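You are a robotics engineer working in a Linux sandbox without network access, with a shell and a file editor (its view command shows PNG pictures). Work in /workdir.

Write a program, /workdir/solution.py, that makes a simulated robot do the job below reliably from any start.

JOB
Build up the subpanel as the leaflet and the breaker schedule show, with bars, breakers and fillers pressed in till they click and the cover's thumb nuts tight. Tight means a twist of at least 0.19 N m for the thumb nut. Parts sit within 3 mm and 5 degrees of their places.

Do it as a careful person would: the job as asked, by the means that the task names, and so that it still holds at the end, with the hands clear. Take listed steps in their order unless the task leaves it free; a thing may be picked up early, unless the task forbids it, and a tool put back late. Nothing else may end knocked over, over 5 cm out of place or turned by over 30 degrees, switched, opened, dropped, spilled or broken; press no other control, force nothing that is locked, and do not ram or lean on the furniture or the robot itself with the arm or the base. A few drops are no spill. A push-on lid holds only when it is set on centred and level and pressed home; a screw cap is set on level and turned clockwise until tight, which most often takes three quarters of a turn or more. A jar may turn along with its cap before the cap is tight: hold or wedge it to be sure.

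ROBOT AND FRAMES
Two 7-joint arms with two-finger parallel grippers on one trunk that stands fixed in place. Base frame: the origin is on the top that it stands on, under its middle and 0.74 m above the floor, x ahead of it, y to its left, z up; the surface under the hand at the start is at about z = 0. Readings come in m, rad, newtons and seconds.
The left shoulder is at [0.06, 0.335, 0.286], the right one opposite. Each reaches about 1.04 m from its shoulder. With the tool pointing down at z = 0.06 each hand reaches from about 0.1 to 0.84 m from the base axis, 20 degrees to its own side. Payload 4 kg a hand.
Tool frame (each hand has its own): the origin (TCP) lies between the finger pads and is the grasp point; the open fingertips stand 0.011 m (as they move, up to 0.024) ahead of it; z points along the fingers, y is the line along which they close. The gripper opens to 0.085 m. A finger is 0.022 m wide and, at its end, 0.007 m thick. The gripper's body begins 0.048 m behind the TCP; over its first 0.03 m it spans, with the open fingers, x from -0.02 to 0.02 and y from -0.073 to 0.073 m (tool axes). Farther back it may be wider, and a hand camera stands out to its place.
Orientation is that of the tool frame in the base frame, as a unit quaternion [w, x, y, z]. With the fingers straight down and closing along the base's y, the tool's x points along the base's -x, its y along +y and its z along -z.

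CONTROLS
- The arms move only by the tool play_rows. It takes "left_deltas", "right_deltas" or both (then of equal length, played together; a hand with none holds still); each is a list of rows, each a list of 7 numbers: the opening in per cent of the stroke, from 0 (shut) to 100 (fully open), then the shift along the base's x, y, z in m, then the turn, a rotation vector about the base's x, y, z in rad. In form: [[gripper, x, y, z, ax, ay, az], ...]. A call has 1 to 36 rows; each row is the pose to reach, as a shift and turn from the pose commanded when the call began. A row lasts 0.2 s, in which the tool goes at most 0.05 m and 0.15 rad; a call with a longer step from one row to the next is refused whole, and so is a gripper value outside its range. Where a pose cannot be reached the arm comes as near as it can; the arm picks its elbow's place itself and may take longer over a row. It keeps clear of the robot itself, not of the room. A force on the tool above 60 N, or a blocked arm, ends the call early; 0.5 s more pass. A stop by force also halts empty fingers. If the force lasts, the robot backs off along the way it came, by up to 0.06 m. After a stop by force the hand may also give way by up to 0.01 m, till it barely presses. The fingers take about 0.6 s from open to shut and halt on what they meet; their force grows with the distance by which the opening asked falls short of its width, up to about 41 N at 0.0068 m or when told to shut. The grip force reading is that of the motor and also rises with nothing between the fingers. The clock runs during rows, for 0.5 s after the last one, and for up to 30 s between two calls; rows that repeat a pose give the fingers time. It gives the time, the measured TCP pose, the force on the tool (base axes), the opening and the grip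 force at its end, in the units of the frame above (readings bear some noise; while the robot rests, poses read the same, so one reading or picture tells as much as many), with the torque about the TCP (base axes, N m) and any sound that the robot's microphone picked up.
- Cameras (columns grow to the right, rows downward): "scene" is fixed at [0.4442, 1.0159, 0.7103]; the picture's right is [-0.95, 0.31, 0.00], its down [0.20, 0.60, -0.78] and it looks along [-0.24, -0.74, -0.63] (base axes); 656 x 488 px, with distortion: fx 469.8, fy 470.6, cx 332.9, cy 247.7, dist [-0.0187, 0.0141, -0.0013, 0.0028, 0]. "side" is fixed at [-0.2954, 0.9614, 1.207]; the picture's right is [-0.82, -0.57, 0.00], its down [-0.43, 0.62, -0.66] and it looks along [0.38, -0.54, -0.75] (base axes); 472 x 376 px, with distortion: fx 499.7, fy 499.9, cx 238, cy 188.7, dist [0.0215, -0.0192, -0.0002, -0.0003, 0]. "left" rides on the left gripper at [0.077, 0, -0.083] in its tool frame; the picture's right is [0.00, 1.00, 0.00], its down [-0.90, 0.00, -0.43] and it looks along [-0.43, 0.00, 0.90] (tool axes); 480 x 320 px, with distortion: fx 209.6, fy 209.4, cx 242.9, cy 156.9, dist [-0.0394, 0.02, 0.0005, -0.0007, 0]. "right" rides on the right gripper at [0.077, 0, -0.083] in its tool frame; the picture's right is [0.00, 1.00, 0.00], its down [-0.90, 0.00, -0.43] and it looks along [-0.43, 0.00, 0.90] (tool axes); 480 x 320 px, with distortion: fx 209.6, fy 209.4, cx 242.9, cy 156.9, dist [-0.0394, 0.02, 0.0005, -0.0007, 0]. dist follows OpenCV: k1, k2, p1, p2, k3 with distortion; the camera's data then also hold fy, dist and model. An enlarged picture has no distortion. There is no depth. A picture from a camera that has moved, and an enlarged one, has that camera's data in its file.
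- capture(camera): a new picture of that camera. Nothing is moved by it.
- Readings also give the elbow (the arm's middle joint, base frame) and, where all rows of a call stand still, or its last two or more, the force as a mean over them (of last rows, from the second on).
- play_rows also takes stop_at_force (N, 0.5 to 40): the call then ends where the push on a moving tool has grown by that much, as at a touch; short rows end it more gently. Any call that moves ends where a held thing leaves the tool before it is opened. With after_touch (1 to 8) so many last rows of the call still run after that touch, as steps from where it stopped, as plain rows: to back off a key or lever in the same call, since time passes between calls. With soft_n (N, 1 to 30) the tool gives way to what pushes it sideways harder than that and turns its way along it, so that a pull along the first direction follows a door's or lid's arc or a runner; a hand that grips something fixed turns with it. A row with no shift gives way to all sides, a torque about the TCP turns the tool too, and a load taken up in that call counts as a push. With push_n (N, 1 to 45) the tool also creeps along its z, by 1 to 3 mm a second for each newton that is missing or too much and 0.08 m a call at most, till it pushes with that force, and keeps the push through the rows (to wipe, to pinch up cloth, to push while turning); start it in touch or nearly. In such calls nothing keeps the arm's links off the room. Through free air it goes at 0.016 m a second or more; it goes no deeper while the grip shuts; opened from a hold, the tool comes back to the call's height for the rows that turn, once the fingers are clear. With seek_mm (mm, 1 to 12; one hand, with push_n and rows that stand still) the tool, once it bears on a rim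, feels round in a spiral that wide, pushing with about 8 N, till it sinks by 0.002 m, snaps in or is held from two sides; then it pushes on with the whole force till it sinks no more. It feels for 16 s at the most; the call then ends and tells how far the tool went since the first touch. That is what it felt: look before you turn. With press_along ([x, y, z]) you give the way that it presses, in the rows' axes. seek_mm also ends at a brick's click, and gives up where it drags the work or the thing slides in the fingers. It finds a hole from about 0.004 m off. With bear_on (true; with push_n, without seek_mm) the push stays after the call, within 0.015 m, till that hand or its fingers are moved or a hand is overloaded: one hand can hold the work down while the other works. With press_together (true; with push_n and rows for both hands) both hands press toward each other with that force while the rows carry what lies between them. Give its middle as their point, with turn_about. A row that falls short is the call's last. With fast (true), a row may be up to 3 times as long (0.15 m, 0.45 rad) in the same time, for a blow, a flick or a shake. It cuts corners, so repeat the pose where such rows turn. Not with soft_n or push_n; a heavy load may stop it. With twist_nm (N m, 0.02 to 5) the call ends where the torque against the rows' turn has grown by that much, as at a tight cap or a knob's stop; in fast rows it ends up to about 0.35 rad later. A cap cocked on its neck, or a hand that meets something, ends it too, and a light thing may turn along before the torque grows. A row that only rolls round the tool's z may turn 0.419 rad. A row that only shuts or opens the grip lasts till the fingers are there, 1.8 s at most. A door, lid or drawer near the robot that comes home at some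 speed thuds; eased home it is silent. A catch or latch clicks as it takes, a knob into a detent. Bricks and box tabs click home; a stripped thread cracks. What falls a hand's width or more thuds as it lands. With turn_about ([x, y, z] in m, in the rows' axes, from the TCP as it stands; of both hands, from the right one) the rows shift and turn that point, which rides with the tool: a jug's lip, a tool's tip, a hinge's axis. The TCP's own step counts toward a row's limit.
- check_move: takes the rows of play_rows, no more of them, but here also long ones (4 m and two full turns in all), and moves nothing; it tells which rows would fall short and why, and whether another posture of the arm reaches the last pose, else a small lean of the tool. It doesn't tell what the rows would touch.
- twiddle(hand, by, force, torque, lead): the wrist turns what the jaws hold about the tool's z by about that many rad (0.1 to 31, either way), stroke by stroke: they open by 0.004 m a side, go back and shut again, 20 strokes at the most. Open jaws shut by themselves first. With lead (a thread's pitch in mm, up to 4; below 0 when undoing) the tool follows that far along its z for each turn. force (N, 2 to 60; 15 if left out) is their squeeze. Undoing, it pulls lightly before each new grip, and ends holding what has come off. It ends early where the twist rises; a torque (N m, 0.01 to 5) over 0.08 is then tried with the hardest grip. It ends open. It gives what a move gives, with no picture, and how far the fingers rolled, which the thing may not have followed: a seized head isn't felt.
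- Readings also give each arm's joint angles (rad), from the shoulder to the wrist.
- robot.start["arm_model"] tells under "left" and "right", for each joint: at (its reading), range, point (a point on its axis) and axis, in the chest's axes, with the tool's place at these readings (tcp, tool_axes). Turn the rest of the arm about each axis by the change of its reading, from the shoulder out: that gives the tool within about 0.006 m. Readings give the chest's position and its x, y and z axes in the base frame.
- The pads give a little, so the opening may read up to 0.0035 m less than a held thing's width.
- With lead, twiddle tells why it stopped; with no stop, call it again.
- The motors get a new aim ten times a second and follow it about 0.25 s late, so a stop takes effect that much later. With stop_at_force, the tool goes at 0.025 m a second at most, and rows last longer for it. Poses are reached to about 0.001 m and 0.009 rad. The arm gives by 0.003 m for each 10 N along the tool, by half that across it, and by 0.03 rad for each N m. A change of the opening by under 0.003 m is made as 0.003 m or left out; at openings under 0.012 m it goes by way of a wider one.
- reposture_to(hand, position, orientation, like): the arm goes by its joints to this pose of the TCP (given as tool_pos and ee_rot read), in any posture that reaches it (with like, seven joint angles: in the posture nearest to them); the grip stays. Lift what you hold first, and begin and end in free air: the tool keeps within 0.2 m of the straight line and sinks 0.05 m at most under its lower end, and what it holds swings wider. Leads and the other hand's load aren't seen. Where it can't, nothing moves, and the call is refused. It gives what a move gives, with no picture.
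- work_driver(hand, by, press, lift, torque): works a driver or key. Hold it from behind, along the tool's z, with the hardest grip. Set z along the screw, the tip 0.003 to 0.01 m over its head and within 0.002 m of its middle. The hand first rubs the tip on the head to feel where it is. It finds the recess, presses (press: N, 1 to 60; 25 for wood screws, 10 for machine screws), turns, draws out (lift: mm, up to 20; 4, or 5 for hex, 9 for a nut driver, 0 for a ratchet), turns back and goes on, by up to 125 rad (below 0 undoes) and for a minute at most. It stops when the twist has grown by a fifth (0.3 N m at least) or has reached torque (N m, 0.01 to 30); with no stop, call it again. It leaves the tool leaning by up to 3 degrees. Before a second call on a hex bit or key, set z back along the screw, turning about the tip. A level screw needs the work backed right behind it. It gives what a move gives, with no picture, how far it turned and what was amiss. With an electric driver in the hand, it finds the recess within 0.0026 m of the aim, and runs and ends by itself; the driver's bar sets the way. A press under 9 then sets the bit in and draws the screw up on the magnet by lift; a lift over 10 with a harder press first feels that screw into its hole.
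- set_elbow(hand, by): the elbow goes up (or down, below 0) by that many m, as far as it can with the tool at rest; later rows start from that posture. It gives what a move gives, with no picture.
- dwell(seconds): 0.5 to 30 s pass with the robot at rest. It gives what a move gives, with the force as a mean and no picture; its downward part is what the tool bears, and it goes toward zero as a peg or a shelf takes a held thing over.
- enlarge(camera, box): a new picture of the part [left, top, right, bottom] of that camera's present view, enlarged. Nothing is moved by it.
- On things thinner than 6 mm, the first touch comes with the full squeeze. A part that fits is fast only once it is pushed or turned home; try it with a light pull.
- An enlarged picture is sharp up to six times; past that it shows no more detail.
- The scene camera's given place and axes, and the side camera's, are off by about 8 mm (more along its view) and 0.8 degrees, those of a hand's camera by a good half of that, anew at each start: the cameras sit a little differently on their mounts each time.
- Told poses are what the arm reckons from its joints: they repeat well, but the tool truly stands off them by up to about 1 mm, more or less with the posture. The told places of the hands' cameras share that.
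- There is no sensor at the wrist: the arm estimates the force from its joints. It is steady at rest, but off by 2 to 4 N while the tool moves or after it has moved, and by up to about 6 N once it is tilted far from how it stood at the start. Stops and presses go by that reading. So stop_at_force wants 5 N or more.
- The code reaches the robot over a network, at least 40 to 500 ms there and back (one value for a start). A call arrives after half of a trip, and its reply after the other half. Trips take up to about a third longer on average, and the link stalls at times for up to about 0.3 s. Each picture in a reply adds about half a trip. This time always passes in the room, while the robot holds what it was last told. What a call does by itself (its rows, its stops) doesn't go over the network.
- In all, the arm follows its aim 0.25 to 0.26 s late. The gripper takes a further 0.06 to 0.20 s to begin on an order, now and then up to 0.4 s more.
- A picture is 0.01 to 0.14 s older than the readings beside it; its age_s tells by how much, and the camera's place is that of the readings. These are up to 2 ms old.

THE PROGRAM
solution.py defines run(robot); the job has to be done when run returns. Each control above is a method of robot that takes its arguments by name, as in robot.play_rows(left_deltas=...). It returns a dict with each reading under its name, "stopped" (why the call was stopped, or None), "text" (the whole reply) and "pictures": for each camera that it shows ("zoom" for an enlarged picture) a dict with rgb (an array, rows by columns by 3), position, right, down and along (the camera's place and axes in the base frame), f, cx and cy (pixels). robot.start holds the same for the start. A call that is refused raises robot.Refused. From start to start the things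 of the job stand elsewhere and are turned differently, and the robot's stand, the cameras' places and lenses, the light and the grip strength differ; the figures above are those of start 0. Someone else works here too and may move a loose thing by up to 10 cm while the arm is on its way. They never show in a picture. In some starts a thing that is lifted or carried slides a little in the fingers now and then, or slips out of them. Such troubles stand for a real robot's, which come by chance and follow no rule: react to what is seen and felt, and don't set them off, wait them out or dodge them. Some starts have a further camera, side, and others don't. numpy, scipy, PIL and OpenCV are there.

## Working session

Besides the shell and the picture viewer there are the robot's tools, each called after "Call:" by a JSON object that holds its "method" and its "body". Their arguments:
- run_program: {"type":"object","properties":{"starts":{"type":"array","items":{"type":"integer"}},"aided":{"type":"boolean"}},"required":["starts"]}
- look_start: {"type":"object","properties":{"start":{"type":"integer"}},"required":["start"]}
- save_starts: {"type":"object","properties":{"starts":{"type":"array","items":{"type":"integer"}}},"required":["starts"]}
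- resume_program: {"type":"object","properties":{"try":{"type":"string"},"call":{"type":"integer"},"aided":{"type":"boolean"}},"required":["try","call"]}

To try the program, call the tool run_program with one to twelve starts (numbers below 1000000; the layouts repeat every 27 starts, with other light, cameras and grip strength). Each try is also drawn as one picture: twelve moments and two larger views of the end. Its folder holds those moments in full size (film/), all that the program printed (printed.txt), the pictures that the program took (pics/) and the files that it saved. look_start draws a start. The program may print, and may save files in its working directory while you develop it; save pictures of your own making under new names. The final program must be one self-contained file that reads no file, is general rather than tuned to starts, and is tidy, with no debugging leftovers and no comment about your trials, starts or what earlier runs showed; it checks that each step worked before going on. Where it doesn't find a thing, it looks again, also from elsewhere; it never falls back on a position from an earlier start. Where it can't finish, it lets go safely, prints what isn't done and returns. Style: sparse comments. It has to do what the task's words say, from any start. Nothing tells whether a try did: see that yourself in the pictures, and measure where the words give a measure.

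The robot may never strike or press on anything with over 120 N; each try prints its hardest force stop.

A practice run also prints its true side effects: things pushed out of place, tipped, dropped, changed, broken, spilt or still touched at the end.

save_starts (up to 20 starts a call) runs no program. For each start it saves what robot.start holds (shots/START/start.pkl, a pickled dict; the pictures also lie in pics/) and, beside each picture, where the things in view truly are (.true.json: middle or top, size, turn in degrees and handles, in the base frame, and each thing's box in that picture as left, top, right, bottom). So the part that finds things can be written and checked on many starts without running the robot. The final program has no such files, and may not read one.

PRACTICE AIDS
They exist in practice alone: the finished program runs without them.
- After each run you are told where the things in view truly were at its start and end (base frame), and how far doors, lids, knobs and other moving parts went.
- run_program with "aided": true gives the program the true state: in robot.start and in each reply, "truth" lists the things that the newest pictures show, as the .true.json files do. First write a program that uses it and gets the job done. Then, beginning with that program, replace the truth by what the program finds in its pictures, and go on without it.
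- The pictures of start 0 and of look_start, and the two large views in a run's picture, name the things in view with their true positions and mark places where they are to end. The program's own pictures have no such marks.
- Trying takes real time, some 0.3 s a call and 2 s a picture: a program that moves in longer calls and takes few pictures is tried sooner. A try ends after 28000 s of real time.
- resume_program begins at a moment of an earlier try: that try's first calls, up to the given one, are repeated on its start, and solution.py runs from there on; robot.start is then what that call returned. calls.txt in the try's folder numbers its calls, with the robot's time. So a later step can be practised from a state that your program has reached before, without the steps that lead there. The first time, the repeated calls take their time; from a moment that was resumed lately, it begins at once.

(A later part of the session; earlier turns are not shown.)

```bash
cd /workdir && cat parts/16_find* parts/20_arm* parts/25_calib*
```

```text
# ---------------------------------------------------------------- finding things

CELL = 0.002
CERTAIN, SURE, FAIR, LIKELY = 1.55, 1.35, 1.17, 0.9
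# Brightness of the body, warmth and greenness of the toggle.
BREAKERS = {'single': {'10 A breaker': (0.5, 0.5, 0.2), '15 A breaker': (0.1, -1, -0.1),
                       '20 A breaker': (-0.8, -0.38, -0.05)},
            'double': {'30 A breaker': (0.1, -0.38, -0.05), '60 A breaker': (-0.8, 0.5, -0.4)}}
KINDS = {'cable entry': 'entry', 'neutral bar': 'bar', 'ground bar': 'bar', 'cover': 'cover', 'filler': 'filler',
         'thumb nut': 'nut', **{name: kind for kind in BREAKERS for name in BREAKERS[kind]}}


class Grid:
    """Square cells on the table; rows run along x and columns along y."""

    def __init__(self, low, high):
        self.low = np.array(low[:2], float)
        self.shape = tuple(int(n) for n in np.round((np.array(high[:2]) - self.low) / CELL) + 1)

    def cells(self, points):
        return tuple(np.minimum(np.maximum((points[..., k] - self.low[k]) / CELL + 0.5, 0), size - 1).astype(int)
                     for k, size in enumerate(self.shape))

    def point(self, row, column):
        return np.r_[self.low + CELL * np.array([row, column]), 0]

    def paint(self, solids, value=1, image=None):
        image = np.zeros(self.shape, np.uint8) if image is None else image
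        for solid in solids:
            outline = cv2.convexHull(np.round(16 * (solid[:, 1::-1] - self.low[::-1]) / CELL).astype(np.int32))
            cv2.fillConvexPoly(image, outline, float(value), shift=4)
        return image


TABLE = Grid((-0.14, -1.2), (0.8, 0.8))
Rest = namedtuple('Rest', 'kind up height')
USUAL_RESTS = [Rest('cover', Z, 0.003), Rest('double', X, 0.05), Rest('double', Z, 0.045),
               Rest('single', X, 0.0248), Rest('single', Z, 0.045), Rest('bar', X, 0.011), Rest('bar', Z, 0.016),
               Rest('entry', Z, 0.0337), Rest('filler', Z, 0.0083), Rest('nut', Z, 0.015)]
ODD_RESTS = [Rest('entry', Y, 0.0132), Rest('entry', X, 0.038), Rest('double', Y, 0.076), Rest('single', Y, 0.076),
             Rest('nut', X, 0.02), Rest('filler', unit(X - 0.583 * Z), 0.015), Rest('filler', unit(Y - 0.625 * Z), 0.03)]


def resting(kind, up, place=(0, 0), yaw=0.0):
    """The pose of a part on the table with its own direction up pointing upward and its middle over place."""
    R = turn(yaw * Z) @ frame(unit(Y - up * up[1]) if abs(up[1]) < 0.9 else Z, up).T
    shape = SHAPES[kind]
    return pose(R, np.r_[np.asarray(place)[:2] - (R @ shape.centre)[:2], -(shape.corners @ R[2]).min()])


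def stencil(solids, height, rim):
    """Offsets in cells of points on the solids that reach height, and of points in a rim around them all."""
    half = int(np.abs(np.vstack(solids)[:, :2]).max() / CELL) + rim + 2
    grid = Grid((-half * CELL,) * 2, (half * CELL,) * 2)
    whole, top = (grid.paint(s for s in solids if s[:, 2].max() > level) for level in (-1, height - 2 * MM))
    zones = cv2.erode(top, disc(1)), cv2.dilate(whole, disc(rim)) - whole
    return [np.random.default_rng(0).permutation(np.argwhere(zone))[:200] - half for zone in zones]


def best_matches(inside, outside, stencils, where, least):
    """(score, row, column, stencil number) wherever a stencil covers inside well with its rim off outside."""
    everywhere, width = np.flatnonzero(where & (np.indices(where.shape).sum(0) % 2 == 0)), where.shape[1]
    hits = []
    for k, zones in enumerate(stencils):
        cells, (inner, rim) = everywhere, (zone @ (width, 1) for zone in zones)
        for count, doubt in ((8, 0.25), (32, 0.12), (200, 0)):
            scores = (inside.take(inner[:count, None] + cells, mode='clip').mean(0)
                      - outside.take(rim[:count, None] + cells, mode='clip').mean(0))
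            cells, scores = cells[scores > least - doubt], scores[scores > least - doubt]
        hits.append(np.c_[scores, cells // width, cells % width, np.full(len(cells), k)])
    hits = np.vstack(hits)
    matches = []
    while len(hits) and len(matches) < 200:
        best = hits[hits[:, 0].argmax()]
        matches.append((best[0], *best[1:].astype(int)))
        apart = np.abs(hits - best)
        hits = hits[(apart[:, 1:3].max(1) > 7) | (np.minimum(apart[:, 3], len(stencils) - apart[:, 3]) > 3)]
    return matches


def box_in(view, T, spread, reach):
    """The box as fitted in a view whose camera may also be off along its line of sight."""
    found = search_fit(BOX, T, view, spread, reach)
    for depth in (-0.012, 0.012) * (found.support < 0.7):
        found = likeliest(found, search_fit(BOX, shifted(T, depth * view.camera[:3, 2]), view, spread, reach))
    return found


def find_box(views):
    """The pose of the box but for a half turn, or None. It is known by its twelve copper strips."""
    copper = np.max([view.on_plane(ramp(view.warmth - view.arm.wood[1], 0.1, 0.3).astype(np.float32), 0.015, 0)
                     for view in views], 0)
    strips = [block((x - 5, x + 5), (y - 16, y + 16), [0]) * MM for x, y in STRIPS]
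    yaws = np.arange(-180, 0, 5) * DEG
    stencils = [stencil([strip @ turn(yaw * Z).T for strip in strips], 0, 14) for yaw in yaws]
    for _, row, column, k in best_matches(copper, copper, stencils, cv2.blur(copper, (70, 70)) > 0.08, 0.25)[:4]:
        place = TABLE.point(row, column)
        nearest = sorted(views, key=lambda view: np.linalg.norm(view.project(place) - view.size / 2))[:3]
        for off, view in itertools.product(np.array([0, 3, -3, 6, -6, 9, -9]) * DEG, nearest):
            found = box_in(view, pose(turn((yaws[k] + off) * Z), place), (0.02, 0.02, 0.01, 0.02, 0.02, 0.1), 0.02)
            if found.support > 0.6:
                return pose(turn(turn_of(found.pose[:3, :3]) * Z), found.pose[:3, 3] * (1, 1, 0))


def footprints(things):
    return TABLE.paint(apply(T, shape.corners) for shape, T in things)


def candidates(views, rest, area, known):
    """(score, kind, pose) wherever the outline of a part in this rest matches the foreground."""
    kind, up, height = rest
    shape = SHAPES[kind]
    full = 360 if up[2] < 1 else 1 if kind == 'nut' else 180
    yaws = np.arange(0, full, 4 if kind == 'cover' else 10) * DEG
    stencils = [stencil([apply(resting(kind, up, yaw=yaw), solid) for solid in shape.solids], height, 4)
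                for yaw in yaws]
    top = np.nan_to_num(np.fmin.reduce([view.on_plane(view.foreground, height, np.nan) for view in views]))
    top = ramp(top, 0.1, 0.6)
    solid = unknown = 1 - cv2.dilate(known, disc(3)).astype(np.float32)
    for view, z in itertools.product(views, np.linspace(0, height, int(height / 0.012) + 2)):
        solid = np.minimum(solid, view.on_plane(view.foreground, z, 1))
    around = cv2.blur(solid, (2 * int(1.3 * shape.radius / CELL) + 5,) * 2)
    where = (cv2.dilate(top, disc(1)) > 0.7) & (around < 0.75) & area & (known == 0)
    return [(score, kind, resting(kind, up, TABLE.point(row, column), yaws[k] + flip))
            for score, row, column, k in best_matches(top, 0.7 * solid + 0.3 * top * unknown, stencils, where, 0.5)
            for flip in (0, np.pi)[:1 + (kind == 'cover')]]


def neighbours(shape, T, things):
    return [(other, place) for other, place in things
            if np.linalg.norm(place[:3, 3] - T[:3, 3]) < other.radius + shape.radius + 0.03]


def on_table(kind, T):
    """How far a resting part may be off along and about the axes; a flat nut's turn means nothing."""
    return 0.02, 0.02, 0.0004, 0.003, 0.003, 0.003 if kind == 'nut' and abs(T[2, 2]) > 0.9 else 0.5


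def confirm(kind, T, views, others, name=None):
    """The part as fitted from T; a real one in plain sight scores over SURE."""
    shape = SHAPES[kind]
    near = [view for view in views if view.shows(apply(T, shape.corners)).mean() > 0.5]
    blockers = neighbours(shape, T, others)
    T, support, *_ = fit(shape, T, near, on_table(kind, T), 0.005, blockers=blockers)
    score = outline_match(shape, T, near, blockers) + support
    if name is None and score > LIKELY:
        name = name_of(kind, T, near, blockers)
    return Part(kind, name, T, score if name else 0)


def name_of(kind, T, views, blockers):
    """What the part is by its colours, or None where they rule it out."""
    shape = SHAPES[kind]
    if kind in BREAKERS:
        wide = PITCH / 2 * (kind == 'double')
        body = tone(views, shape, T, ((-12.4 - wide, 12.4 + wide), (-38, 38), (6, 45)), blockers)
        toggle = tone(views, shape, T, ((-4.5 - wide, 4.5 + wide), (-3.9, 3.9), (60, 70.7)), blockers)
        colours = np.r_[body[0], toggle[1:]]
        return min(BREAKERS[kind], key=lambda name: np.nansum(((colours - BREAKERS[kind][name]) * (0.6, 1, 2)) ** 2))
    if kind == 'bar':
        brightness, _, greenness = tone(views, shape, T, ((-7, 7), (-50, 50), (1.5, 16)), blockers)
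        return 'ground bar' if greenness > 0.12 else 'neutral bar' if brightness > -0.5 else None
    if kind == 'nut':
        _, warmth, greenness = tone(views, shape, T, ((-12, 12), (-12, 12), (5, 15)), blockers)
        return 'thumb nut' if warmth > 0.15 and greenness > 0.07 else None
    return {'entry': 'cable entry', 'filler': 'filler', 'cover': 'cover'}[kind]


class Part:
    def __init__(self, kind, name, T, score, fallen=False):
        self.kind, self.name, self.pose, self.score, self.shape = kind, name, T, score, SHAPES[kind]
        self.fallen = fallen

    @property
    def centre(self):
        return apply(self.pose, self.shape.centre)


def find_parts(views, rests, area, taken, wanted, credible, rounds=10):
    """The parts that the views show in the area, clear of the taken (shape, pose) pairs.

    wanted counts them by name; credible tells whether to believe in one that is not sure.
    """
    wanted, taken, known, found, doubtful = Counter(wanted), list(taken), footprints(taken), [], []

    def is_open(kind, T):
        return (any(count > 0 and KINDS[name] == kind for name, count in wanted.items())
                and known[TABLE.cells(apply(T, SHAPES[kind].corners))].mean() < 0.2
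                and not known[TABLE.cells(apply(T, SHAPES[kind].centre))])

    def fitted(place=(0, 0), within=np.inf):
        for k in np.flatnonzero(np.linalg.norm(places - place[:2], axis=1) < within):
            if untried[k] and is_open(*options[k][1:]):
                untried[k] = False
                yield confirm(*options[k][1:], views, taken)

    def is_wanted(part):
        return wanted[part.name] > 0 and is_open(part.kind, part.pose)

    def accept(part):
        if part.score < CERTAIN:
            rivals = filter(is_wanted, itertools.islice(fitted(part.centre, 0.03), 8))
            part = max([part, *rivals], key=lambda rival: rival.score)
        wanted[part.name] -= 1
        found.append(part)
        taken.append((part.shape, part.pose))
        TABLE.paint([apply(part.pose, part.shape.corners)], 1, known)

    kinds = {KINDS[name] for name in +wanted}
    options = sorted((entry for rest in rests if rest.kind in kinds for entry in candidates(views, rest, area, known)),
                     key=lambda entry: -entry[0])
    places = np.reshape([apply(T, SHAPES[kind].centre)[:2] for _, kind, T in options], (-1, 2))
    untried, queue = np.ones(len(options), bool), fitted()
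    for least in [FAIR] * (rounds - 1) + [LIKELY]:
        for part in filter(is_wanted, itertools.islice(queue, 40)):
            if part.score > CERTAIN:
                accept(part)
            elif part.score > SURE or credible(part):
                doubtful.append(part)
        for part in filter(is_wanted, sorted(doubtful, key=lambda part: -part.score)):
            if part.score > least:
                accept(part)
    return found
# ---------------------------------------------------------------- arms

STROKE = 0.085
CAMERA_MOUNT = pose(frame(np.array([-0.9027, 0, -0.4303]), np.array([-0.4303, 0, 0.9027])),
                    (0.0769, 0, -0.0828))
WIDE = (90, 0, 390, 200)
AIM = CAMERA_MOUNT[:3, :3] @ unit(np.array([0, -0.27, 1]))
JOINT_LOW = np.array([-2.1, -0.9, -1, 0.4, -3, -0.9, -2.9])
JOINT_HIGH = np.array([2.1, 1.6, 1, 2.55, 3, 1.98, 2.9])
INWARD_SWING = 1.72


def tool_axes(yaw, tilt=0.0, toward=0.0):
    """Fingers down with the camera on the side yaw, then leant by tilt with the wrist toward that heading."""
    return turn(tilt * heading(toward + np.pi / 2)) @ frame(heading(yaw - np.pi / 2), -Z)


def viewpoint(target, R, distance):
    return pose(R, target - R @ (CAMERA_MOUNT[:3, 3] + distance * AIM))


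class Arm:
    """One arm with its gripper and camera. It is planned for with the elbow straight up."""

    def __init__(self, robot, name, readings):
        self.robot, self.name, self.readings = robot, name, readings
        model = robot.start['arm_model'][name]
        chest = pose(np.array(robot.start['chest axes']).T, robot.start['chest position'])
        joints = apply(chest, np.array(model['point']))
        tcp = apply(chest, np.array(model['tcp']))
        self.shoulder = np.r_[joints[0, :2], joints[1, 2]]
        self.lengths = np.linalg.norm(np.diff([joints[1], joints[3], joints[5], tcp], axis=0), axis=1).tolist()
        self.side = np.sign(self.shoulder[1])
        sense = np.sign(model['axis'][0][2])
        self.senses = np.array([sense, 1, -sense, 1, -sense, 1, -sense])
        lens = robot.start['pictures'][name]
        self.focal, self.middle = lens['f'], np.array([lens['cx'], lens['cy']])
        self.camera_error, self.wood, self.box = np.eye(4), None, None
        self.grip, self.parked, self.load, self.heard = STROKE, False, None, ''

    def read(self, name):
        return np.array(self.readings[f'{self.name}_{name}'], float)

    @property
    def tool(self):
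        w, x, y, z = self.read('ee_rot')
        return pose(Rotation.from_quat([x, y, z, w]).as_matrix(), self.read('tool_pos'))

    @property
    def opening(self):
        return float(self.read('grip_width'))

    @property
    def joints(self):
        return self.read('joint angles') * self.senses

    def bend(self, p, z):
        """The first six joints for a TCP at p pointing along z, and the tool's axes with the wrist untwisted."""
        upper, fore, hand = self.lengths
        dx, dy, dz = (p - hand * z - self.shoulder).tolist()
        cosine = (dx * dx + dy * dy + dz * dz - upper ** 2 - fore ** 2) / (2 * upper * fore)
        elbow = math.acos(min(1, max(-1, cosine)))
        swing = math.atan2(dy, dx)
        lift = (math.atan2(math.hypot(dx, dy), dz)
                - math.atan2(fore * math.sin(elbow), upper + fore * math.cos(elbow)))
        forearm = turn((0, 0, swing)) @ turn((0, lift + elbow, 0))
        u = (z @ forearm).tolist()
        roll, pitch = math.atan2(u[1], u[0]), math.acos(min(1, max(-1, u[2])))
        if abs(roll) > 1.9:
            roll, pitch = wrap(roll + np.pi), -pitch
        link = forearm @ turn((-pitch * math.sin(roll), pitch * math.cos(roll), 0)) * (-1, -1, 1)
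        return [swing, lift, 0, elbow, roll, pitch], link

    def posture(self, T):
        angles, link = self.bend(T[:3, 3], T[:3, 2])
        x = T[:3, 0] @ link
        return np.array(angles + [wrap(math.atan2(x[1], x[0]) - angles[4])])

    def slack(self, T):
        """The least distance of a joint from its working range's end; below 0 is out of reach."""
        angles = self.posture(T)
        x, y, _ = T[:3, 3] - self.lengths[2] * T[:3, 2]
        from_other_arm = math.hypot(x - self.shoulder[0], y + self.shoulder[1])
        return min(*(angles - JOINT_LOW).tolist(), *((JOINT_HIGH - angles) * (1, 1, 1, 3, 1, 1, 1)).tolist(),
                   2 * (INWARD_SWING + self.side * angles[0]), 4 * (from_other_arm - 0.1))

    def arc(self, stops):
        """Poses through the stops that swing about the shoulder and keep the last joint in range."""
        wrists = np.array([T[:3, 3] - self.lengths[2] * T[:3, 2] - self.shoulder for T in stops])
        swings, radii = np.arctan2(wrists[:, 1], wrists[:, 0]), np.hypot(wrists[:, 0], wrists[:, 1])
        nodes = np.c_[swings, radii, [T[2, 3] for T in stops], [T[:3, 2] for T in stops]]
        ahead = max(wrists[:, 0].max(), 0.3)
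        first, last = (self.posture(T)[[4, 6]].sum() for T in (stops[0], stops[-1]))
        twist = self.joints[[4, 6]].sum()
        first = twist + wrap(first - twist)
        lengths = np.linalg.norm(np.diff(nodes, axis=0) * (0.5, 1, 1, 0.4, 0.4, 0.4), axis=1) + 1e-4
        marks = np.r_[0, np.cumsum(lengths)] / lengths.sum()
        path = []
        for t in np.linspace(0, 1, int(max(lengths.sum() / 0.025, abs(last - first) / 0.2)) + 2)[1:]:
            swing, radius, height, *z = (np.interp(t, marks, column) for column in nodes.T)
            z = unit(np.array(z))
            p = self.shoulder + min(radius, ahead / max(np.cos(swing), 0.01)) * heading(swing) + self.lengths[2] * z
            p[2] = height
            path.append(pose(self.bend(p, z)[1] @ turn((first + t * (last - first)) * Z), p))
        return path

    def call(self, control, **options):
        reply = getattr(self.robot, control)(**options)
        self.readings.update((key, value) for key, value in reply.items() if key.startswith(('left_', 'right_')))
        self.heard += str(reply.get('heard') or '')
        return reply

    def rows(self, poses):
        tool, last, rows = self.tool, np.zeros(3), []
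        for T in poses:
            step = step_between(tool, T)
            if np.linalg.norm(step[3:] - last) > np.pi:
                step[3:] -= 2 * np.pi * unit(step[3:])
            last = step[3:]
            rows.append([100 * self.grip / STROKE, *map(float, step)])
        return rows

    def spaced(self, path, pace):
        """The way from the present pose through path, cut into steps that fit a row."""
        limits = np.array([pace, min(0.14, pace * 4)])
        nodes = [self.tool] + list(path)
        steps = [step_between(A, B) for A, B in zip(nodes, nodes[1:])]
        costs = [max(1e-6, (np.linalg.norm(step.reshape(2, 3), axis=1) / limits).max()) for step in steps]
        marks = np.r_[0, np.cumsum(costs)]
        poses = []
        for mark in np.linspace(0, marks[-1], int(marks[-1]) + 2)[1:]:
            k = min(np.searchsorted(marks, mark) - 1, len(steps) - 1)
            poses.append(nudged(nodes[k], steps[k] * (mark - marks[k]) / costs[k], nodes[k][:3, 3]))
        return poses

    def can_follow(self, path):
        poses = self.spaced(path, 0.045)
        poses = poses[::-1][::len(poses) // 36 + 1][::-1]
        try:
            reply = self.robot.check_move(**{f'{self.name}_deltas': self.rows(poses)})
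        except self.robot.Refused:
            return False
        return 'fall short' not in reply['text']

    def follow(self, path, pace=0.04, rest=0, **options):
        """Plays the path, and gives the last reply; a stop ends it early."""
        self.parked = False
        poses = self.spaced(path, pace)
        poses += poses[-1:] * rest
        for first in range(0, len(poses), 36):
            reply = self.call('play_rows', **{f'{self.name}_deltas': self.rows(poses[first:first + 36])}, **options)
            if reply['stopped']:
                break
        return reply

    def set_grip(self, opening):
        self.grip = min(STROKE, max(0.0, opening))
        return self.call('play_rows', **{f'{self.name}_deltas': [[100 * self.grip / STROKE] + [0.0] * 6] * 2})

    def is_at(self, T, within=0.004):
        step = step_between(self.tool, T)
        return np.linalg.norm(step[:3]) < within and np.linalg.norm(step[3:]) < 8 * within

    def is_twisted(self):
        return (np.abs(wrap(self.joints - self.posture(self.tool))) > (1, 1, 1, 1, 2.2, 1.2, 4)).any()

    def reposture(self, T):
        x, y, z, w = Rotation.from_matrix(T[:3, :3]).as_quat()
        try:
            self.call('reposture_to', hand=self.name, position=T[:3, 3].tolist(), orientation=[w, x, y, z],
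                      like=(self.posture(T) * self.senses).tolist())
        except self.robot.Refused:
            pass

    def picture(self, box=WIDE):
        zoom = self.robot.enlarge(camera=self.name, box=[int(round(v)) for v in box])['pictures']['zoom']
        return View(zoom, self)

    def close_up(self, shape, T, margin):
        local = apply(inverse(self.tool @ CAMERA_MOUNT @ self.camera_error) @ T, shape.corners)
        uv = self.middle + self.focal * local[:, :2] / np.maximum(local[:, 2:], 0.02)
        uv = np.clip(uv, 0, (480, 320))
        size = np.ptp(uv, axis=0) + 2 * margin * self.focal / max(0.05, local[:, 2].mean())
        half = np.clip(max(size[0], 1.5 * size[1]), 96, 480) * np.array([1 / 2, 1 / 3])
        middle = np.clip((uv.min(0) + uv.max(0)) / 2, half, (480, 320) - half)
        return self.picture(np.r_[middle - half, middle + half])


def is_aloft(T):
    """Whether the open hand is clear of the walls and of all that can stand on the table, unseen."""
    points = apply(T, hand_shape(85).corners)
    x, y, z = points.T
    by_robot = np.hypot(x[:, None] - (0, 0.06, 0.06), y[:, None] - (0, 0.335, -0.335)).min()
    return z.min() > 0.14 and (x < np.where(z > 0.3, 0.58, 0.52)).all() and y.max() < 0.74 and by_robot > 0.11


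def orbit(arm, target, tilts, distances, count):
    """Poses for views of target from sides as different as can be."""
    leans = [(0, 0)] + list(itertools.product(np.array(tilts) * DEG, np.arange(0, 360, 30) * DEG))
    options = [viewpoint(target, tool_axes(yaw * DEG, *lean), distance)
               for lean in leans for yaw in range(0, 360, 30) for distance in distances]
    options = [T for T in options if arm.slack(T) > 0.2 and is_aloft(T)]
    chosen = options[:1]
    while options and len(chosen) < count:
        chosen.append(max(options, key=lambda T: min(
            3 * np.linalg.norm(T[:3, 2] - C[:3, 2]) + np.linalg.norm(T[:3, 0] - C[:3, 0]) for C in chosen)))
    return sorted(chosen, key=lambda T: arm.posture(T)[6])


def calibrate(arm, views, box):
    """Sets the error of the arm's camera mount from views of the box, and gives the box's pose."""
    spread = (0.01, 0.01, 0.01, 0.02, 0.02, 0.02)
    for reach in (0.022, 0.006):
        sightings = []
        for view in views:
            found = box_in(view, box, spread, reach)
            if found.support > 0.55:
                noise = np.linalg.inv(found.information) + np.diag(np.repeat([0.4 * MM, 0.07 * DEG], 3) ** 2)
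                sightings.append((view.told, inverse(view.camera) @ found.pose,
                                  np.linalg.cholesky(np.linalg.inv(noise)).T))

        def unpack(x, box=box):
            return pose(turn(x[3:6]), x[:3]), nudged(box, x[6:], box[:3, 3])

        def misfit(x):
            error, place = unpack(x)
            terms = [weight @ step_between(place, told @ error @ seen) for told, seen, weight in sightings]
            return np.concatenate(terms + [x[:6] / np.repeat([0.01, 0.02], 3), x[6:] / spread,
                                           place[:2, 2] / 0.002])

        arm.camera_error, box = unpack(least_squares(misfit, np.zeros(12), x_scale=0.001, loss='soft_l1').x)
    return box
```

```bash
cd /workdir && cat parts/30_table* parts/35_strays* parts/45_steps*
```

```text
# ---------------------------------------------------------------- the table

class Table:
    """What stands on the table: the box with what is built into it, loose parts and other things."""

    def __init__(self, arms):
        self.box, self.built, self.parts, self.phantoms = pose(p=-Z), BOX, [], []
        self.field = self.area = self.strange = self.familiar = np.ones(TABLE.shape, bool)
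        self.clutter = np.zeros(TABLE.shape, np.float32)
        self.posts = [(arm.shoulder, 0.36) for arm in arms] + [((0, 0), 2)]

    def things(self, without=()):
        return [(self.built, self.box)] + [(part.shape, part.pose) for part in self.parts if part not in without]

    def in_box(self, point, margin=0.0):
        return (np.abs(apply(inverse(self.box), point)[:2]) < BOX.corners.max(0)[:2] + margin).all()

    def forget(self, part):
        self.parts.remove(part)
        if part.score < SURE:
            self.phantoms.append(part)

    def is_credible(self, part):
        return all(np.linalg.norm(part.centre - phantom.centre) > 0.02 for phantom in self.phantoms)

    def map_clutter(self, views, place=None):
        """Heights for whatever is neither wood nor a known thing; cards at the back rise toward the wall."""
        bare, odd = np.zeros((2, 2, *TABLE.shape), np.uint8)
        seen = np.zeros(TABLE.shape, bool)
        for view in views:
            mask = (view.foreground > 0.5).astype(np.float32)
            known = view.silhouette(self.things(), 5)
            mask[known & (mask > 0)] = 0.5
            for level, height in enumerate((0.01, 0.025)):
                values = view.on_plane(mask, height, np.nan)
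                bare[level] += values < 0.25
                odd[level] += values > 0.75
                seen |= np.isfinite(values)
        strange = ((odd > ~self.strange) & (bare == 0)).any(0)
        if place is not None:
            seen &= TABLE.paint([drum(0.2, 0, 1, *place[:2])]) > 0
        self.strange = np.where(seen, strange, self.strange) & (cv2.dilate(footprints(self.things()), disc(5)) == 0)
        clutter = cv2.morphologyEx(self.strange.astype(np.uint8), cv2.MORPH_OPEN, disc(1))
        clutter = cv2.morphologyEx(clutter, cv2.MORPH_CLOSE, disc(9))
        clutter = cv2.morphologyEx(clutter, cv2.MORPH_OPEN, disc(4))
        x = TABLE.low[0] + CELL * np.arange(TABLE.shape[0])[:, None]
        front = np.maximum.accumulate(np.where(clutter, -1, x), 0)
        heights = np.where(front > 0.45, np.clip(1.9 * (x - front), 0.01, 0.28), 0.04) * clutter
        wall = np.maximum(maximum_filter1d(front[-1], 250), 0.66)
        self.clutter = np.where(x > wall, 2, heights).astype(np.float32)

    def unexplained(self, view):
        """Where in the view a fallen part may show: not on wood, and less so on a known part."""
        loose = [(part.shape, part.pose) for part in self.parts if part.kind != 'cover']
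        return (cv2.dilate(view.foreground, disc(4)) * (1 - 0.5 * view.silhouette(loose, 2))).astype(np.float32)

    def mark_out(self):
        """Parts are set down in the field, where the job's things lie, and looked for in the area around it."""
        hull = TABLE.paint([np.vstack([apply(T, shape.corners) for shape, T in self.things()])])
        beyond = CELL * cv2.distanceTransform(1 - hull, cv2.DIST_L2, 5)
        bulky = cv2.morphologyEx((self.clutter > 0).astype(np.uint8), cv2.MORPH_OPEN, np.ones((45, 45)))
        self.field, self.area = beyond < 0.02, (beyond < 0.35) & (cv2.erode(bulky, disc(4)) == 0)
        self.familiar = cv2.dilate(self.strange.astype(np.uint8), disc(5)) > 0

    def oddities(self):
        """Places of unknown things that have turned up since the first survey, the biggest first."""
        new = cv2.morphologyEx((self.strange & self.area & ~self.familiar).astype(np.uint8), cv2.MORPH_OPEN, disc(1))
        _, _, stats, middles = cv2.connectedComponentsWithStats(new)
        return [TABLE.point(*middles[k, ::-1]) for k in np.argsort(-stats[:, 4])[1:] if stats[k, 4] > 20]

    def surface(self, without=(), box=True):
        things = [(PAN, self.box), *self.things(without)][0 if box else 2:]
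        solids = [apply(T, solid) for shape, T in things for solid in shape.solids]
        solids += [drum(0.056, 0, height, *place[:2], sides=16) for place, height in self.posts]
        tops = np.zeros_like(self.clutter)
        for solid in sorted(solids, key=lambda solid: solid[:, 2].max()):
            TABLE.paint([solid], solid[:, 2].max(), tops)
        return tops

    def heights(self, without=(), box=True):
        """What the hands keep above."""
        tops = self.surface(without, box)
        return cv2.dilate(np.maximum(self.clutter, tops + np.float32(3 * MM) * (tops > 0)), disc(2))

    def admits(self, shape, T):
        """Whether the shape at T keeps clear of the box and of what is in it."""
        local = inverse(self.box) @ T
        points = apply(local, shape.points)
        points = points[points[:, 2] < 0.09]
        near = apply(inverse(local), self.built.points[self.built.points[:, 2] > 0.03])
        near = near[np.abs(near[:, :2]).max(1) < 0.06]
        return not (PAN.contains(points).any() or self.built.contains(points).any() or shape.contains(near).any())

    def spots(self, heights):
        """Places among the job's things, each with the radius of bare wood around it."""
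        room = CELL * cv2.distanceTransform((heights == 0).astype(np.uint8), cv2.DIST_L2, 5)
        cells = 12 * np.argwhere(((room > 0.015) & self.field)[::12, ::12])
        return np.array([np.r_[TABLE.point(*cell)[:2], room[tuple(cell)]] for cell in cells]).reshape(-1, 3)


def clearance(heights, shape, T):
    points = apply(T, shape.points)
    return (points[:, 2] - heights[TABLE.cells(points)]).min()
# ---------------------------------------------------------------- parts that have fallen

RANDOM = np.random.default_rng(0)
ASPECTS = unit(RANDOM.normal(size=(400, 3))).astype(np.float32)


@lru_cache(None)
def aspects(kind):
    """For each of the ASPECTS, some of the part's edge points seen from there, their tangents and their weight."""
    shape = SHAPES[kind]
    seen = [shape.visible_edges(shape.centre + 0.3 * direction)[0] for direction in ASPECTS]
    picks = np.array([indices[np.linspace(0, len(indices) - 1, 48).astype(int)] for indices in seen])
    edges = np.concatenate([shape.points[picks] - shape.centre, shape.tangents[picks]], 1)
    return edges.transpose(0, 2, 1).astype(np.float32), np.array([len(indices) for indices in seen])


def edge_evidence(kind, R, centres, view, slopes):
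    """How much of the part's edges the view bears out, for each of many poses."""
    edges, weights = aspects(kind)
    to_camera = inverse(view.camera)
    R, centres = (to_camera[:3, :3] @ R).astype(np.float32), apply(to_camera, centres).astype(np.float32)
    aspect = (np.einsum('nij,ni->nj', R, centres) @ ASPECTS.T).argmin(1)
    points, tangents = np.split(R @ edges[aspect], 2, 2)
    points = points + centres[..., None]
    x, y = (points[:, k] / np.maximum(points[:, 2], 0.005) for k in (0, 1))
    angle = np.arctan2(x * tangents[:, 2] - tangents[:, 0], tangents[:, 1] - y * tangents[:, 2])
    u, v = (np.clip(view.focal * w + middle + 0.5, 0, size - 1).astype(int)
            for w, middle, size in zip((x, y), view.middle, view.size))
    direction = (angle * 8 / np.pi + 16.5).astype(int) % 8
    return slopes.take((direction * view.size[1] + v) * view.size[0] + u).mean(1) * weights[aspect]


def tumbles(kind, count, chance, surface):
    """Random poses, as turns and middles, of a part that has come down where chance is high."""
    shape = SHAPES[kind]
    sides = [resting(kind, up)[:3, :3] for up in ([Z] if kind == 'cover' else (X, Y, Z, Z, -X, -Y, -Z))]
    leans = RANDOM.normal(size=(count, 3)) * RANDOM.choice([0.02, 0.15, 0.4], (count, 1))
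    leans[:, 2] = 0
    R = (Rotation.from_rotvec(leans) * Rotation.from_rotvec(RANDOM.uniform(0, 2 * np.pi, (count, 1)) * Z)).as_matrix()
    R = R @ np.array(sides)[RANDOM.integers(len(sides), size=count)]
    cells = np.argwhere(chance > 0)[RANDOM.choice((chance > 0).sum(), count, p=chance[chance > 0] / chance.sum())]
    centres = np.c_[TABLE.low + CELL * cells, np.zeros(count)]
    points = np.tensordot(RANDOM.permutation(shape.points)[:60] - shape.centre, R, (1, 2)) + centres
    centres[:, 2] = (surface[TABLE.cells(points)] - points[..., 2]).max(0)
    return R, centres


def anneal(kind, views, masks, R, centres):
    """Climbs from the best of many poses to where the views show the part's edges within their masks."""
    shape, tries, middle = SHAPES[kind], 1, centres.mean(0)
    for step, keep in ((4, 1000), (3, 400), (2, 200), (1.3, 80), (0.8, 30), (0.6, 10)):
        scores = np.zeros(len(R))
        for view, mask in zip(views, masks):
            slopes = view.slopes(step * MM * view.focal / np.linalg.norm(view.camera[:3, 3] - middle))
            slopes = np.array([mask * (image - cv2.blur(image, (25, 25)) + 0.9) - 1 for image in slopes])
            slopes[:, [0, -1]] = slopes[..., [0, -1]] = -0.1
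            for k in range(0, len(R), 2000):
                scores[k:k + 2000] += edge_evidence(kind, R[k:k + 2000], centres[k:k + 2000], view, slopes)
        best = scores.reshape(-1, tries).argmax(1) + np.arange(0, len(R), tries)
        best, tries = best[np.argsort(-scores[best])], 20
        axes = R[best, :, 2:] if kind == 'nut' else R[best]
        traits = np.c_[centres[best] / 0.008, axes.reshape(len(best), -1)].round()[:20 * keep]
        best = best[np.sort(np.unique(traits, axis=0, return_index=True)[1])[:keep]]
        moves = RANDOM.normal(size=(len(best), tries, 6)) * step * MM * np.sign(np.arange(tries))[:, None]
        moves = moves.reshape(-1, 6)
        R = Rotation.from_rotvec(1.2 * moves[:, 3:] / shape.radius).as_matrix() @ R[best].repeat(tries, 0)
        centres = centres[best].repeat(tries, 0) + 0.8 * moves[:, :3]
    return [pose(r, centre - r @ shape.centre) for r, centre in zip(R[::tries], centres[::tries])]


def changes(before, after):
    """How surely each pixel has changed since a picture from about the same place."""
    old, new = (cv2.GaussianBlur(view.edge_image[..., :3], (0, 0), 1) for view in (before, after))
    corners = apply(after.camera, block((-0.1, 0.1), (-0.1, 0.1), [0.33]))
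    matrix = cv2.getPerspectiveTransform(*(view.project(corners).astype(np.float32) for view in (before, after)))
    old = cv2.warpPerspective(old, matrix, after.size, borderMode=cv2.BORDER_REPLICATE)
    new = new * np.median(old / new, axis=(0, 1))
    step = np.maximum(new - cv2.dilate(old, disc(1)), cv2.erode(old, disc(1)) - new).max(2)
    return ramp(cv2.GaussianBlur(np.clip(step, 0, 30), (0, 0), 2), 6, 12)


def find_fallen(name, views, masks, table, area):
    """The part in any pose in the area, from views with masks of where it may show, or None."""
    kind = KINDS[name]
    shape = SHAPES[kind]
    chance = np.max([np.prod([view.on_plane(mask, z, 0.5) for view, mask in zip(views, masks)], 0)
                     for z in np.arange(0.008, 0.1, 0.012)], 0) * area
    if chance.max() < 0.1:
        return None
    surface, fits = table.surface(), []
    R, centres = map(np.concatenate, zip(*(tumbles(kind, 10000, chance.astype(float), surface) for _ in range(12))))
    seats = [table.box @ pose(p=np.array(place) * MM + 0.002 * Z) for step, place in STEPS if step == name]
    for T in anneal(kind, views, masks, R, centres) + [T for T in seats if area[TABLE.cells(T[:3, 3])]]:
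        others = neighbours(shape, T, table.things())
        found = fit(shape, T, views, (0.003,) * 3 + (0.1,) * 3, 0.003, blockers=others)
        points = apply(found.pose, shape.points)
        sunk = [other.contains(apply(inverse(at), points), -MM) & (points[:, 2] > 0.008) for other, at in others]
        sunk.append(points[:, 2] < -0.002)
        allowed = np.prod([sample(mask, view.project(points[view.shows(points)])).mean()
                           for view, mask in zip(views, masks) if view.shows(points).any()])
        shown = np.mean([view.shows(points) for view in views]) > 0.5
        fits.append((found.evidence * allowed * shown * (1 - 4 * np.any(sunk, 0).mean()), found))
    merit, found = best_of(fits)
    return Part(kind, name, found.pose, found.support, fallen=True) if merit > 0 and found.support > 0.45 else None
def slot(number):
    return (number - 2.5) * PITCH


# The leaflet's steps with the schedule: each part and its place (mm) in the box. The box's x runs
# along the rows from the left, its y toward the notches at the back.
STEPS = [('cable entry', (-NOTCH, 103.45, 27)), ('cable entry', (NOTCH, 103.45, 27)),
         ('neutral bar', (-HOLDER, 0, 3)), ('ground bar', (HOLDER, 0, 3)),
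         ('60 A breaker', (slot(0.5), ROW, 15)), ('15 A breaker', (slot(2), ROW, 15)),
         ('20 A breaker', (slot(3), ROW, 15)), ('10 A breaker', (slot(4), ROW, 15)),
         ('20 A breaker', (slot(1), -ROW, 15)), ('30 A breaker', (slot(2.5), -ROW, 15)),
         ('15 A breaker', (slot(4), -ROW, 15)), ('20 A breaker', (slot(5), -ROW, 15)),
         ('cover', (0, 0, RIM)),
         ('filler', (slot(5), ROW, 57.5)), ('filler', (slot(0), -ROW, 57.5)),
         ('thumb nut', (-STUD, 0, 64)), ('thumb nut', (STUD, 0, 64))]
```

```bash
cd /workdir && cat parts/40_plan*
```

```text
# ---------------------------------------------------------------- planning

SLACK, HOVER = 0.1, 0.1
# How much wider than a part the fingers stand to take it and to let it go.
PLAY, RELEASE = 0.009, 0.006
# The tool's pose in the part's frame; a hand that comes askew turns the part by skew as it shuts.
Grasp = namedtuple('Grasp', 'tool width play skew', defaults=(PLAY, np.eye(4)))
Move = namedtuple('Move', 'arm grasp goal')
# How far the hand may lean, and how far from upright a part may be let go to tip onto its base.
LEAN, TIPPING = 57 * DEG, {'filler': 35 * DEG, 'nut': 25 * DEG}
PAD = block(np.arange(-10, 11, 2.5), [0], np.arange(-29, 0, 2.5)) * MM
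AROUND = [heading(angle * DEG) for angle in range(0, 180, 30)]

# Closing axis, width and middle (mm) of the ways to hold a part for moving it.
ON_BREAKER = [(Y, 76, (0, 0, 28)), (Y, 40, (0, 0, 59)), (Z, 45, (0, 34, 22.5)), (Z, 45, (0, -34, 22.5)),
              (Z, 60, (0, 18, 30)), (Z, 60, (0, -18, 30))]
PINCHES = {'single': ON_BREAKER + [(X, 24.8, (0, 0, 30))],
           'double': ON_BREAKER + [(X, 50.2, (0, 0, 30))],
           'bar': [(Z, 24, (0, y, 12)) for y in (0, -24, 24)] + [(X, 14, (0, 0, 9))],
           'entry': [(Y, 13.2, (0, 0, 19)), (X, 38, (0, 0, 19))],
           'filler': [(Y, 30, (0, 0, 19)), (X, 8, (0, 0, 19)), (Y, 47.6, (0, 0, 7)), (X, 24.6, (0, 0, 7))],
           'nut': [(closing, 25.6, (0, 0, 12)) for closing in AROUND],
           'cover': []}

# Closing axes, width, fingertip places (mm) and leans (degrees) of the ways to hold a part for seating it.
SEAT_HOLDS = {'single': ([Y], 40, [(0, 0, 45.5)], (0, 12, 24, 36)),
              'double': ([Y], 40, [(0, 0, 45.5)], (0, 12, 24, 36)),
              'bar': ([X], 8, [(0, 24, 16.4), (0, -24, 16.4)], (0, 10, 20)),
              'entry': ([Y], 13.2, [(0, 0, 14)], (0, 12, 24)),
              'filler': ([Y], 30, [(0, 0, 8.8)], (0, 12, 24, 36)),
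              'cover': ([X, Y], 24, [(0, 0, 7)], (0, 12, 24)),
              'nut': (AROUND, 25.6, [(0, 0, 5)], (0, 8, 11))}
# The same for pressing on its top with the fingers shut.
PRESSES = {'bar': ([Y], 0, [(0, 0, 24)], (0, 12, 24)), 'filler': ([X, Y], 0, [(0, 0, 22.7)], (0, 12, 24, 36))}


def grasp_at(closing, approach, tip, width):
    return Grasp(pose(frame(closing, approach), tip - tip_reach(width) * approach), width)


def grasps_from_above(closings, width, tips, leans):
    for closing, tip, lean, s in itertools.product(closings, tips, {*leans, *(-lean for lean in leans)}, (1, -1)):
        lift = 11 * np.sin(abs(lean) * DEG) + min(2, abs(lean) / 9)
        yield grasp_at(s * closing, turn(lean * DEG * closing) @ -Z, (tip + lift * Z) * MM, width * MM)


def loose_grasps(kind, T, bold):
    """Holds of a part as it lies, with the fingers leaning; bold ones also come off centre or askew."""
    up, lowest = T[2, :3], apply(T, SHAPES[kind].corners)[:, 2].min()
    floor = 0.003 if lowest < 0.002 else lowest + 0.0045
    shifts = list(itertools.product((0, 0.007, -0.007), (0, 0.004, 0.009))) if bold else [(0, 0)]
    twists = np.array([(0, 0), (22, 0), (-22, 0), (0, 16), (0, -16)][:1 + 4 * bold]) * DEG
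    leans = np.array([0, 20, -20, 35, -35, 45, -45, 55, -55][:5 if bold else 9]) * DEG
    for closing, width, middle in PINCHES[kind]:
        if abs(closing @ up) < (0.7 if bold else 0.35):
            down = unit(closing * (closing @ up) - up)
            across = np.cross(closing, down)
            for (aside, lift), twist, lean, s in itertools.product(shifts, twists, leans, (1, -1)):
                approach = turn(lean * closing) @ down
                tip = np.array(middle) * MM + aside * across + 0.006 * approach
                play = 0.02 if twist.any() else PLAY
                skew = turn(twist @ (down, across))
                tilt = abs(skew @ closing @ up) * (width * MM + play + 0.014) / 2
                tip += up * (lift + max(0, floor + tilt + 0.011 * abs(np.sin(lean)) - apply(T, tip)[2]))
                yield grasp_at(s * closing, approach, tip, width * MM)._replace(play=play,
                                                                                skew=pose(skew, tip - skew @ tip))


def touches_on_top(kind, T):
    """Ways to rest the shut fingertips, or an edge of them, on top of a part that lies on the table."""
    shape = SHAPES[kind]
    corners = apply(T, shape.corners)
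    spots = apply(T, shape.centre + np.outer((0, 0.6, -0.6), Y) * shape.corners[:, 1].max())
    spots[:, 2] = corners[:, 2].max() - MM
    if corners[:, 2].min() < MM and spots[0, 2] < 0.06:
        for spot, yaw, (tilt, side) in itertools.product(
                spots[shape.contains(apply(inverse(T), spots))], np.arange(0, 360, 30) * DEG,
                [(0, 0), *itertools.product((15 * DEG, 30 * DEG), np.arange(0, 360, 90) * DEG)]):
            R = tool_axes(yaw, tilt, yaw + side)
            edge = np.array([0.011 * np.cos(side), -0.007 * np.sin(side), 0]) * (tilt > 0)
            yield Grasp(inverse(T) @ pose(R, spot - R @ (edge + tip_reach(0) * Z)), 0, 0)


def hand_on(width, play):
    return hand_shape(round(min(STROKE, width + play) / MM))


def is_sound(kind, grasp, up):
    """Whether the open hand comes down over the part untouched, and both pads then bear on it."""
    shape, pads = SHAPES[kind], [PAD + (0, s * (grasp.width / 2 - MM), tip_reach(grasp.width)) for s in (-1, 1)]
    if min(shape.contains(apply(grasp.tool, pad)).sum() for pad in pads) < (3 if kind in TIPPING else 7):
        return False
    hand, tool = hand_on(grasp.width, grasp.play), grasp.skew @ grasp.tool
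    return not (shape.hides(apply(tool, hand.points[hand.points[:, 2] > -0.06]), 10 * up, MM).any()
                or hand.hides(apply(inverse(tool), shape.points), -10 * up @ tool[:3, :3], MM).any())


def sides_up(kind, toward):
    """The directions that may point up as the part is set down, the nearest to toward first."""
    ups = {tuple(rest.up * (x, y, 1)) for rest in USUAL_RESTS + ODD_RESTS if rest.kind == kind
           for x in (1, -1) for y in (1, -1)}
    return sorted(np.array(sorted(ups)), key=lambda up: -up @ toward)


def settled(kind, T):
    """The pose in which a part comes to rest that is let go at T, just over the table."""
    shape, up = SHAPES[kind], T[:3, :3] @ sides_up(kind, T[2, :3])[0]
    T = nudged(T, np.r_[0, 0, 0, np.cross(up, Z) / np.sinc(np.arccos(min(1, up[2])) / np.pi)], apply(T, shape.centre))
    return shifted(T, -apply(T, shape.corners)[:, 2].min() * Z)


def best_of(options):
    """The option that begins with the greatest ease."""
    return max(options, key=lambda option: option[0], default=None)


def ranked(options):
    return sorted((option for option in options if option[0] > 0), key=lambda option: -option[0])


class Planner:
    """Finds the next move that brings a part toward its seat, as if the parts in without were gone."""

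    def __init__(self, cell, part, seat=np.eye(4), without=()):
        self.table, self.arms, self.barred = cell.table, cell.arms, cell.barred
        self.kind, self.seat, self.meetings = part.kind, cell.table.box @ seat, {}
        self.heights, self.around = (self.table.heights([part, *without], box) for box in (True, False))

    @cached_property
    def seatings(self):
        return self.ways_in(SEAT_HOLDS[self.kind])

    def ways_in(self, holds):
        """The handiest Moves that end with the part in its seat; a hand leans only where it has to."""
        angles = {'cover': [0], 'nut': range(0, 360, 30)}.get(self.kind, [0, 180])
        goals = [self.seat @ pose(turn(angle * DEG * Z)) for angle in angles]
        ways = []
        for arm, grasp in itertools.product(self.arms, grasps_from_above(*holds)):
            rolls = self.kind == 'nut' and grasp.tool[2, 2] < -0.999
            wound = (goal for goal in goals if not rolls or arm.posture(goal @ grasp.tool)[6] < -1.9)
            for ease, goal in ranked((self.ease(arm, goal, grasp, self.around), goal) for goal in wound):
                if self.table.admits(hand_on(grasp.width, RELEASE), goal @ grasp.tool):
                    straightness = grasp.tool[2, 2] ** (200 if self.kind == 'nut' else 6)
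                    ways.append((min(ease, 0.5) * straightness, Move(arm, grasp, goal)))
                    break
        return [way for way in ways if way[0] > 0.7 * best_of(ways)[0]]

    def ease(self, arm, T, grasp, heights=None):
        """Above 0 where the arm can come down to this hold of the part at T; the more the better."""
        tool, heights = T @ grasp.tool, self.heights if heights is None else heights
        slack = arm.slack(tool) if -tool[2, 2] > np.cos(LEAN) else 0
        if slack > SLACK:
            slack = min(slack, arm.slack(shifted(tool, HOVER * Z)) + 0.05)
        if slack <= SLACK or clearance(heights, hand_on(grasp.width, grasp.play), tool) < MM:
            return 0
        if any(arm is other and np.abs(step_between(tool, pose) * (5, 5, 5, 1, 1, 1)).max() < 0.15
               for other, pose in self.barred):
            return 0
        return min(slack, 0.45) + 0.2 * (clearance(heights, hand_on(grasp.width, 0.024), tool) > 0)

    def snug_ease(self, arm, T, grasp):
        """The same for a hand that may also reach into the narrows of the box."""
        ease = self.ease(arm, T, grasp)
        if not ease and self.table.in_box(T[:3, 3], 0.05):
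            ease = 0.5 * self.ease(arm, T, grasp, self.around)
            return ease and ease * self.table.admits(hand_on(grasp.width, grasp.play), T @ grasp.tool)
        return ease

    def direct(self, T):
        """The best way from T straight into the seat, with its ease."""
        judge = self.snug_ease if self.table.in_box(T[:3, 3]) else self.ease
        options = ranked((judge(move.arm, T, move.grasp), ease, move) for ease, move in self.seatings
                         if T[2, 2] > 0.97 or T[2, 2] > 0.8 and is_sound(self.kind, move.grasp, T[2, :3]))
        best = max(options, key=lambda option: option[0] + 4 * option[1], default=None)
        return best and best[::2]

    def holds(self, T, bold=False):
        """The sound holds of the part at T, the handiest and nearest to its middle first."""
        shape, options = SHAPES[self.kind], []
        for arm, grasp in itertools.product(self.arms, loose_grasps(self.kind, T, bold)):
            ease = (self.snug_ease if bold else self.ease)(arm, T @ grasp.skew, grasp)
            lever = np.linalg.norm(apply(inverse(grasp.tool), shape.centre)[0])
            options.append((ease * (1 - 6 * lever) * (0.6 if grasp.play > PLAY else 1), arm, grasp))
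        return (option for option in ranked(options) if is_sound(self.kind, option[2], T[2, :3]))

    @cached_property
    def spots(self):
        return self.table.spots(self.heights)

    def can_land(self, grasp, up):
        return -grasp.tool[:3, 2] @ up > np.cos(LEAN + TIPPING.get(self.kind, 0) * (up[2] == 1))

    def landings(self, arm, grasp, up, near):
        """Poses at which the arm can let go of the part so that it rests with up upward, the handiest first."""
        if not self.can_land(grasp, up):
            return
        excess = np.arccos(min(1, -grasp.tool[:3, 2] @ up)) - LEAN
        if excess > 0:
            up = turn((excess + 2 * DEG) * unit(np.cross(grasp.tool[:3, 2], up))) @ up
        T = resting(self.kind, up)
        flat, hand = apply(T, SHAPES[self.kind].corners), apply(T @ grasp.tool, hand_on(grasp.width, 0).corners)
        raised = np.clip(1.5 * MM - hand[:, 2].min(), 0, 0.007 * (self.kind in TIPPING)) * Z
        spots = self.spots[self.spots[:, 2] > np.hypot(flat[:, 0], flat[:, 1]).max() + 0.002]
        reach = np.linalg.norm(spots[:, :2] - arm.shoulder[:2], axis=1)
        costs = (0.3 * np.linalg.norm(spots[:, :2] - near[:2], axis=1) + np.maximum(np.abs(reach - 0.42), 0.1)
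                 - 2 * np.minimum(spots[:, 2], 0.07))
        chosen = []
        for spot in spots[np.argsort(costs)] * (1, 1, 0):
            if len(chosen) < 30 and all(np.linalg.norm(spot - other) > 0.05 for other in chosen):
                chosen.append(spot)
                poses = [pose(turn(yaw * DEG * Z), spot + raised) @ T for yaw in range(0, 360, 30)]
                yield from ranked((self.ease(arm, goal, grasp), goal) for goal in poses)

    def set_upright(self, arm, grasp, near, tries=90):
        """Where to stand the held part so that it can go into its seat from there."""
        options = []
        for ease, T in itertools.islice(self.landings(arm, grasp, Z, near), tries):
            onward = self.direct(settled(self.kind, T))
            if onward:
                options.append((min(ease, onward[0]), T))
                if options[-1][0] > 0.5:
                    break
        return best_of(options)

    def by_table(self, T, tries=8):
        options = []
        for ease, arm, grasp in itertools.islice((hold for hold in self.holds(T) if self.can_land(hold[2], Z)), tries):
            landing = self.set_upright(arm, grasp, self.table.box[:3, 3], 12 * tries)
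            if landing:
                options.append((min(ease, landing[0]) + 0.3 * min(-grasp.tool[2, 2], -(T @ grasp.tool)[2, 2]),
                                Move(arm, grasp, landing[1])))
                if options[-1][0] > 0.7:
                    break
        return best_of(options)

    def meeting(self, arm, grasp):
        """Where a bar held on its side is passed to the other hand: (ease, its pose, the other's hold)."""
        key = arm, (grasp.tool.round(3) + 0).tobytes()
        if key not in self.meetings:
            other, end = self.arms[arm is self.arms[0]], np.sign(grasp.tool[1, 3])
            theirs = next(hold for hold in grasps_from_above(*SEAT_HOLDS['bar'][:3], [0])
                          if hold.tool[1, 3] * end < 0 > hold.tool[1, 0] * end)
            options = []
            for x, y, yaw in itertools.product((0.24, 0.3, 0.36), np.linspace(-0.15, 0.15, 7), range(0, 360, 15)):
                T = shifted(resting('bar', unit(Z - np.sign(grasp.tool[0, 2]) * X), (x, y), yaw * DEG), 0.13 * Z)
                if (T @ grasp.tool)[1, 2] * arm.side < -0.45:
                    slack = min(arm.slack(T @ grasp.tool), other.slack(T @ theirs.tool))
                    over_box = self.table.in_box(T[:3, 3], 0.04)
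                    options.append((min(slack, 0.45) - 0.1 * over_box - 0.1 * abs(y), T, theirs))
            self.meetings[key] = best_of(options)
        return self.meetings[key]

    def by_hand(self, T):
        """A bar is taken by one end, with the camera and any lean toward that end, and passed on."""
        options = []
        for ease, arm, grasp in self.holds(T) if self.kind == 'bar' else []:
            camera, _, approach, place = grasp.tool[1]
            if abs(grasp.tool[0, 2]) > 0.8 and camera * place > 0.01 and approach * place < 1e-4:
                meeting = self.meeting(arm, grasp)[0]
                if meeting > SLACK:
                    options.append((min(ease, meeting + 0.2) - 0.2 * abs(approach), Move(arm, grasp, None)))
        return best_of(options)

    def after_pass(self, arm, grasp):
        for _, move in self.seatings:
            if move.arm is arm and np.allclose(move.grasp.tool, grasp.tool):
                return 'seat', move
        landing = self.set_upright(arm, grasp, self.table.box[:3, 3])
        if landing is None:
            raise Trouble('there is no room to stand the bar')
        return 'set down', Move(arm, grasp, landing[1])

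    def onward(self, T, tries=8):
        for action, way in (('seat', self.direct), ('pass', self.by_hand),
                            ('set down', lambda T: self.by_table(T, tries))):
            option = way(T)
            if option:
                return action, option[1]

    def set_aside(self, T, suits, bold=False):
        """A Move that lays the part elsewhere at a pose that suits, if need be on another side."""
        for up, holds in zip(sides_up(self.kind, T[2, :3]), itertools.tee(self.holds(T, bold), 3)):
            for _, arm, grasp in itertools.islice((hold for hold in holds if self.can_land(hold[2], up)), 8):
                for ease, goal in itertools.islice(self.landings(arm, grasp, up, self.table.box[:3, 3]), 0, 150, 3):
                    if ease > 0.3 and suits(settled(self.kind, goal)):
                        return 'set down', Move(arm, grasp, goal)

    def drag_out(self, T):
        """A Move that draws the part along the table, under the shut fingertips, to where it can be held."""
        points = apply(T, SHAPES[self.kind].points)
        touches = ranked((self.ease(arm, T, grasp) * (0.5 - (T @ grasp.tool)[2, 2]), arm, grasp)
                         for arm, grasp in itertools.product(self.arms, touches_on_top(self.kind, T)))[:12]
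        for distance, angle in itertools.product((0.03, 0.06, 0.09, 0.12), range(0, 360, 15)):
            shifts = np.linspace(0, distance * heading(angle * DEG), 7)
            snags = [(self.heights[TABLE.cells(points + shift)] > points[:, 2] + MM).sum() for shift in shifts]
            if touches and max(snags) == snags[0] and not snags[-1]:
                ease, arm, grasp = best_of((min(self.ease(arm, shifted(T, shift), grasp) for shift in shifts[2::2])
                                            * ease, arm, grasp) for ease, arm, grasp in touches)
                if ease and next(self.holds(shifted(T, shifts[-1])), [0])[0] > 0.5:
                    return 'drag', Move(arm, grasp, shifted(T, shifts[-1]))

    def next_move(self, T):
        """What to do with the part at T, and the Move; None where there is no way."""
        def suits(goal):
            return self.onward(goal, 2)

        if self.seatings:
            return self.onward(T) or self.set_aside(T, suits) or self.drag_out(T) or self.set_aside(T, suits, True)
```

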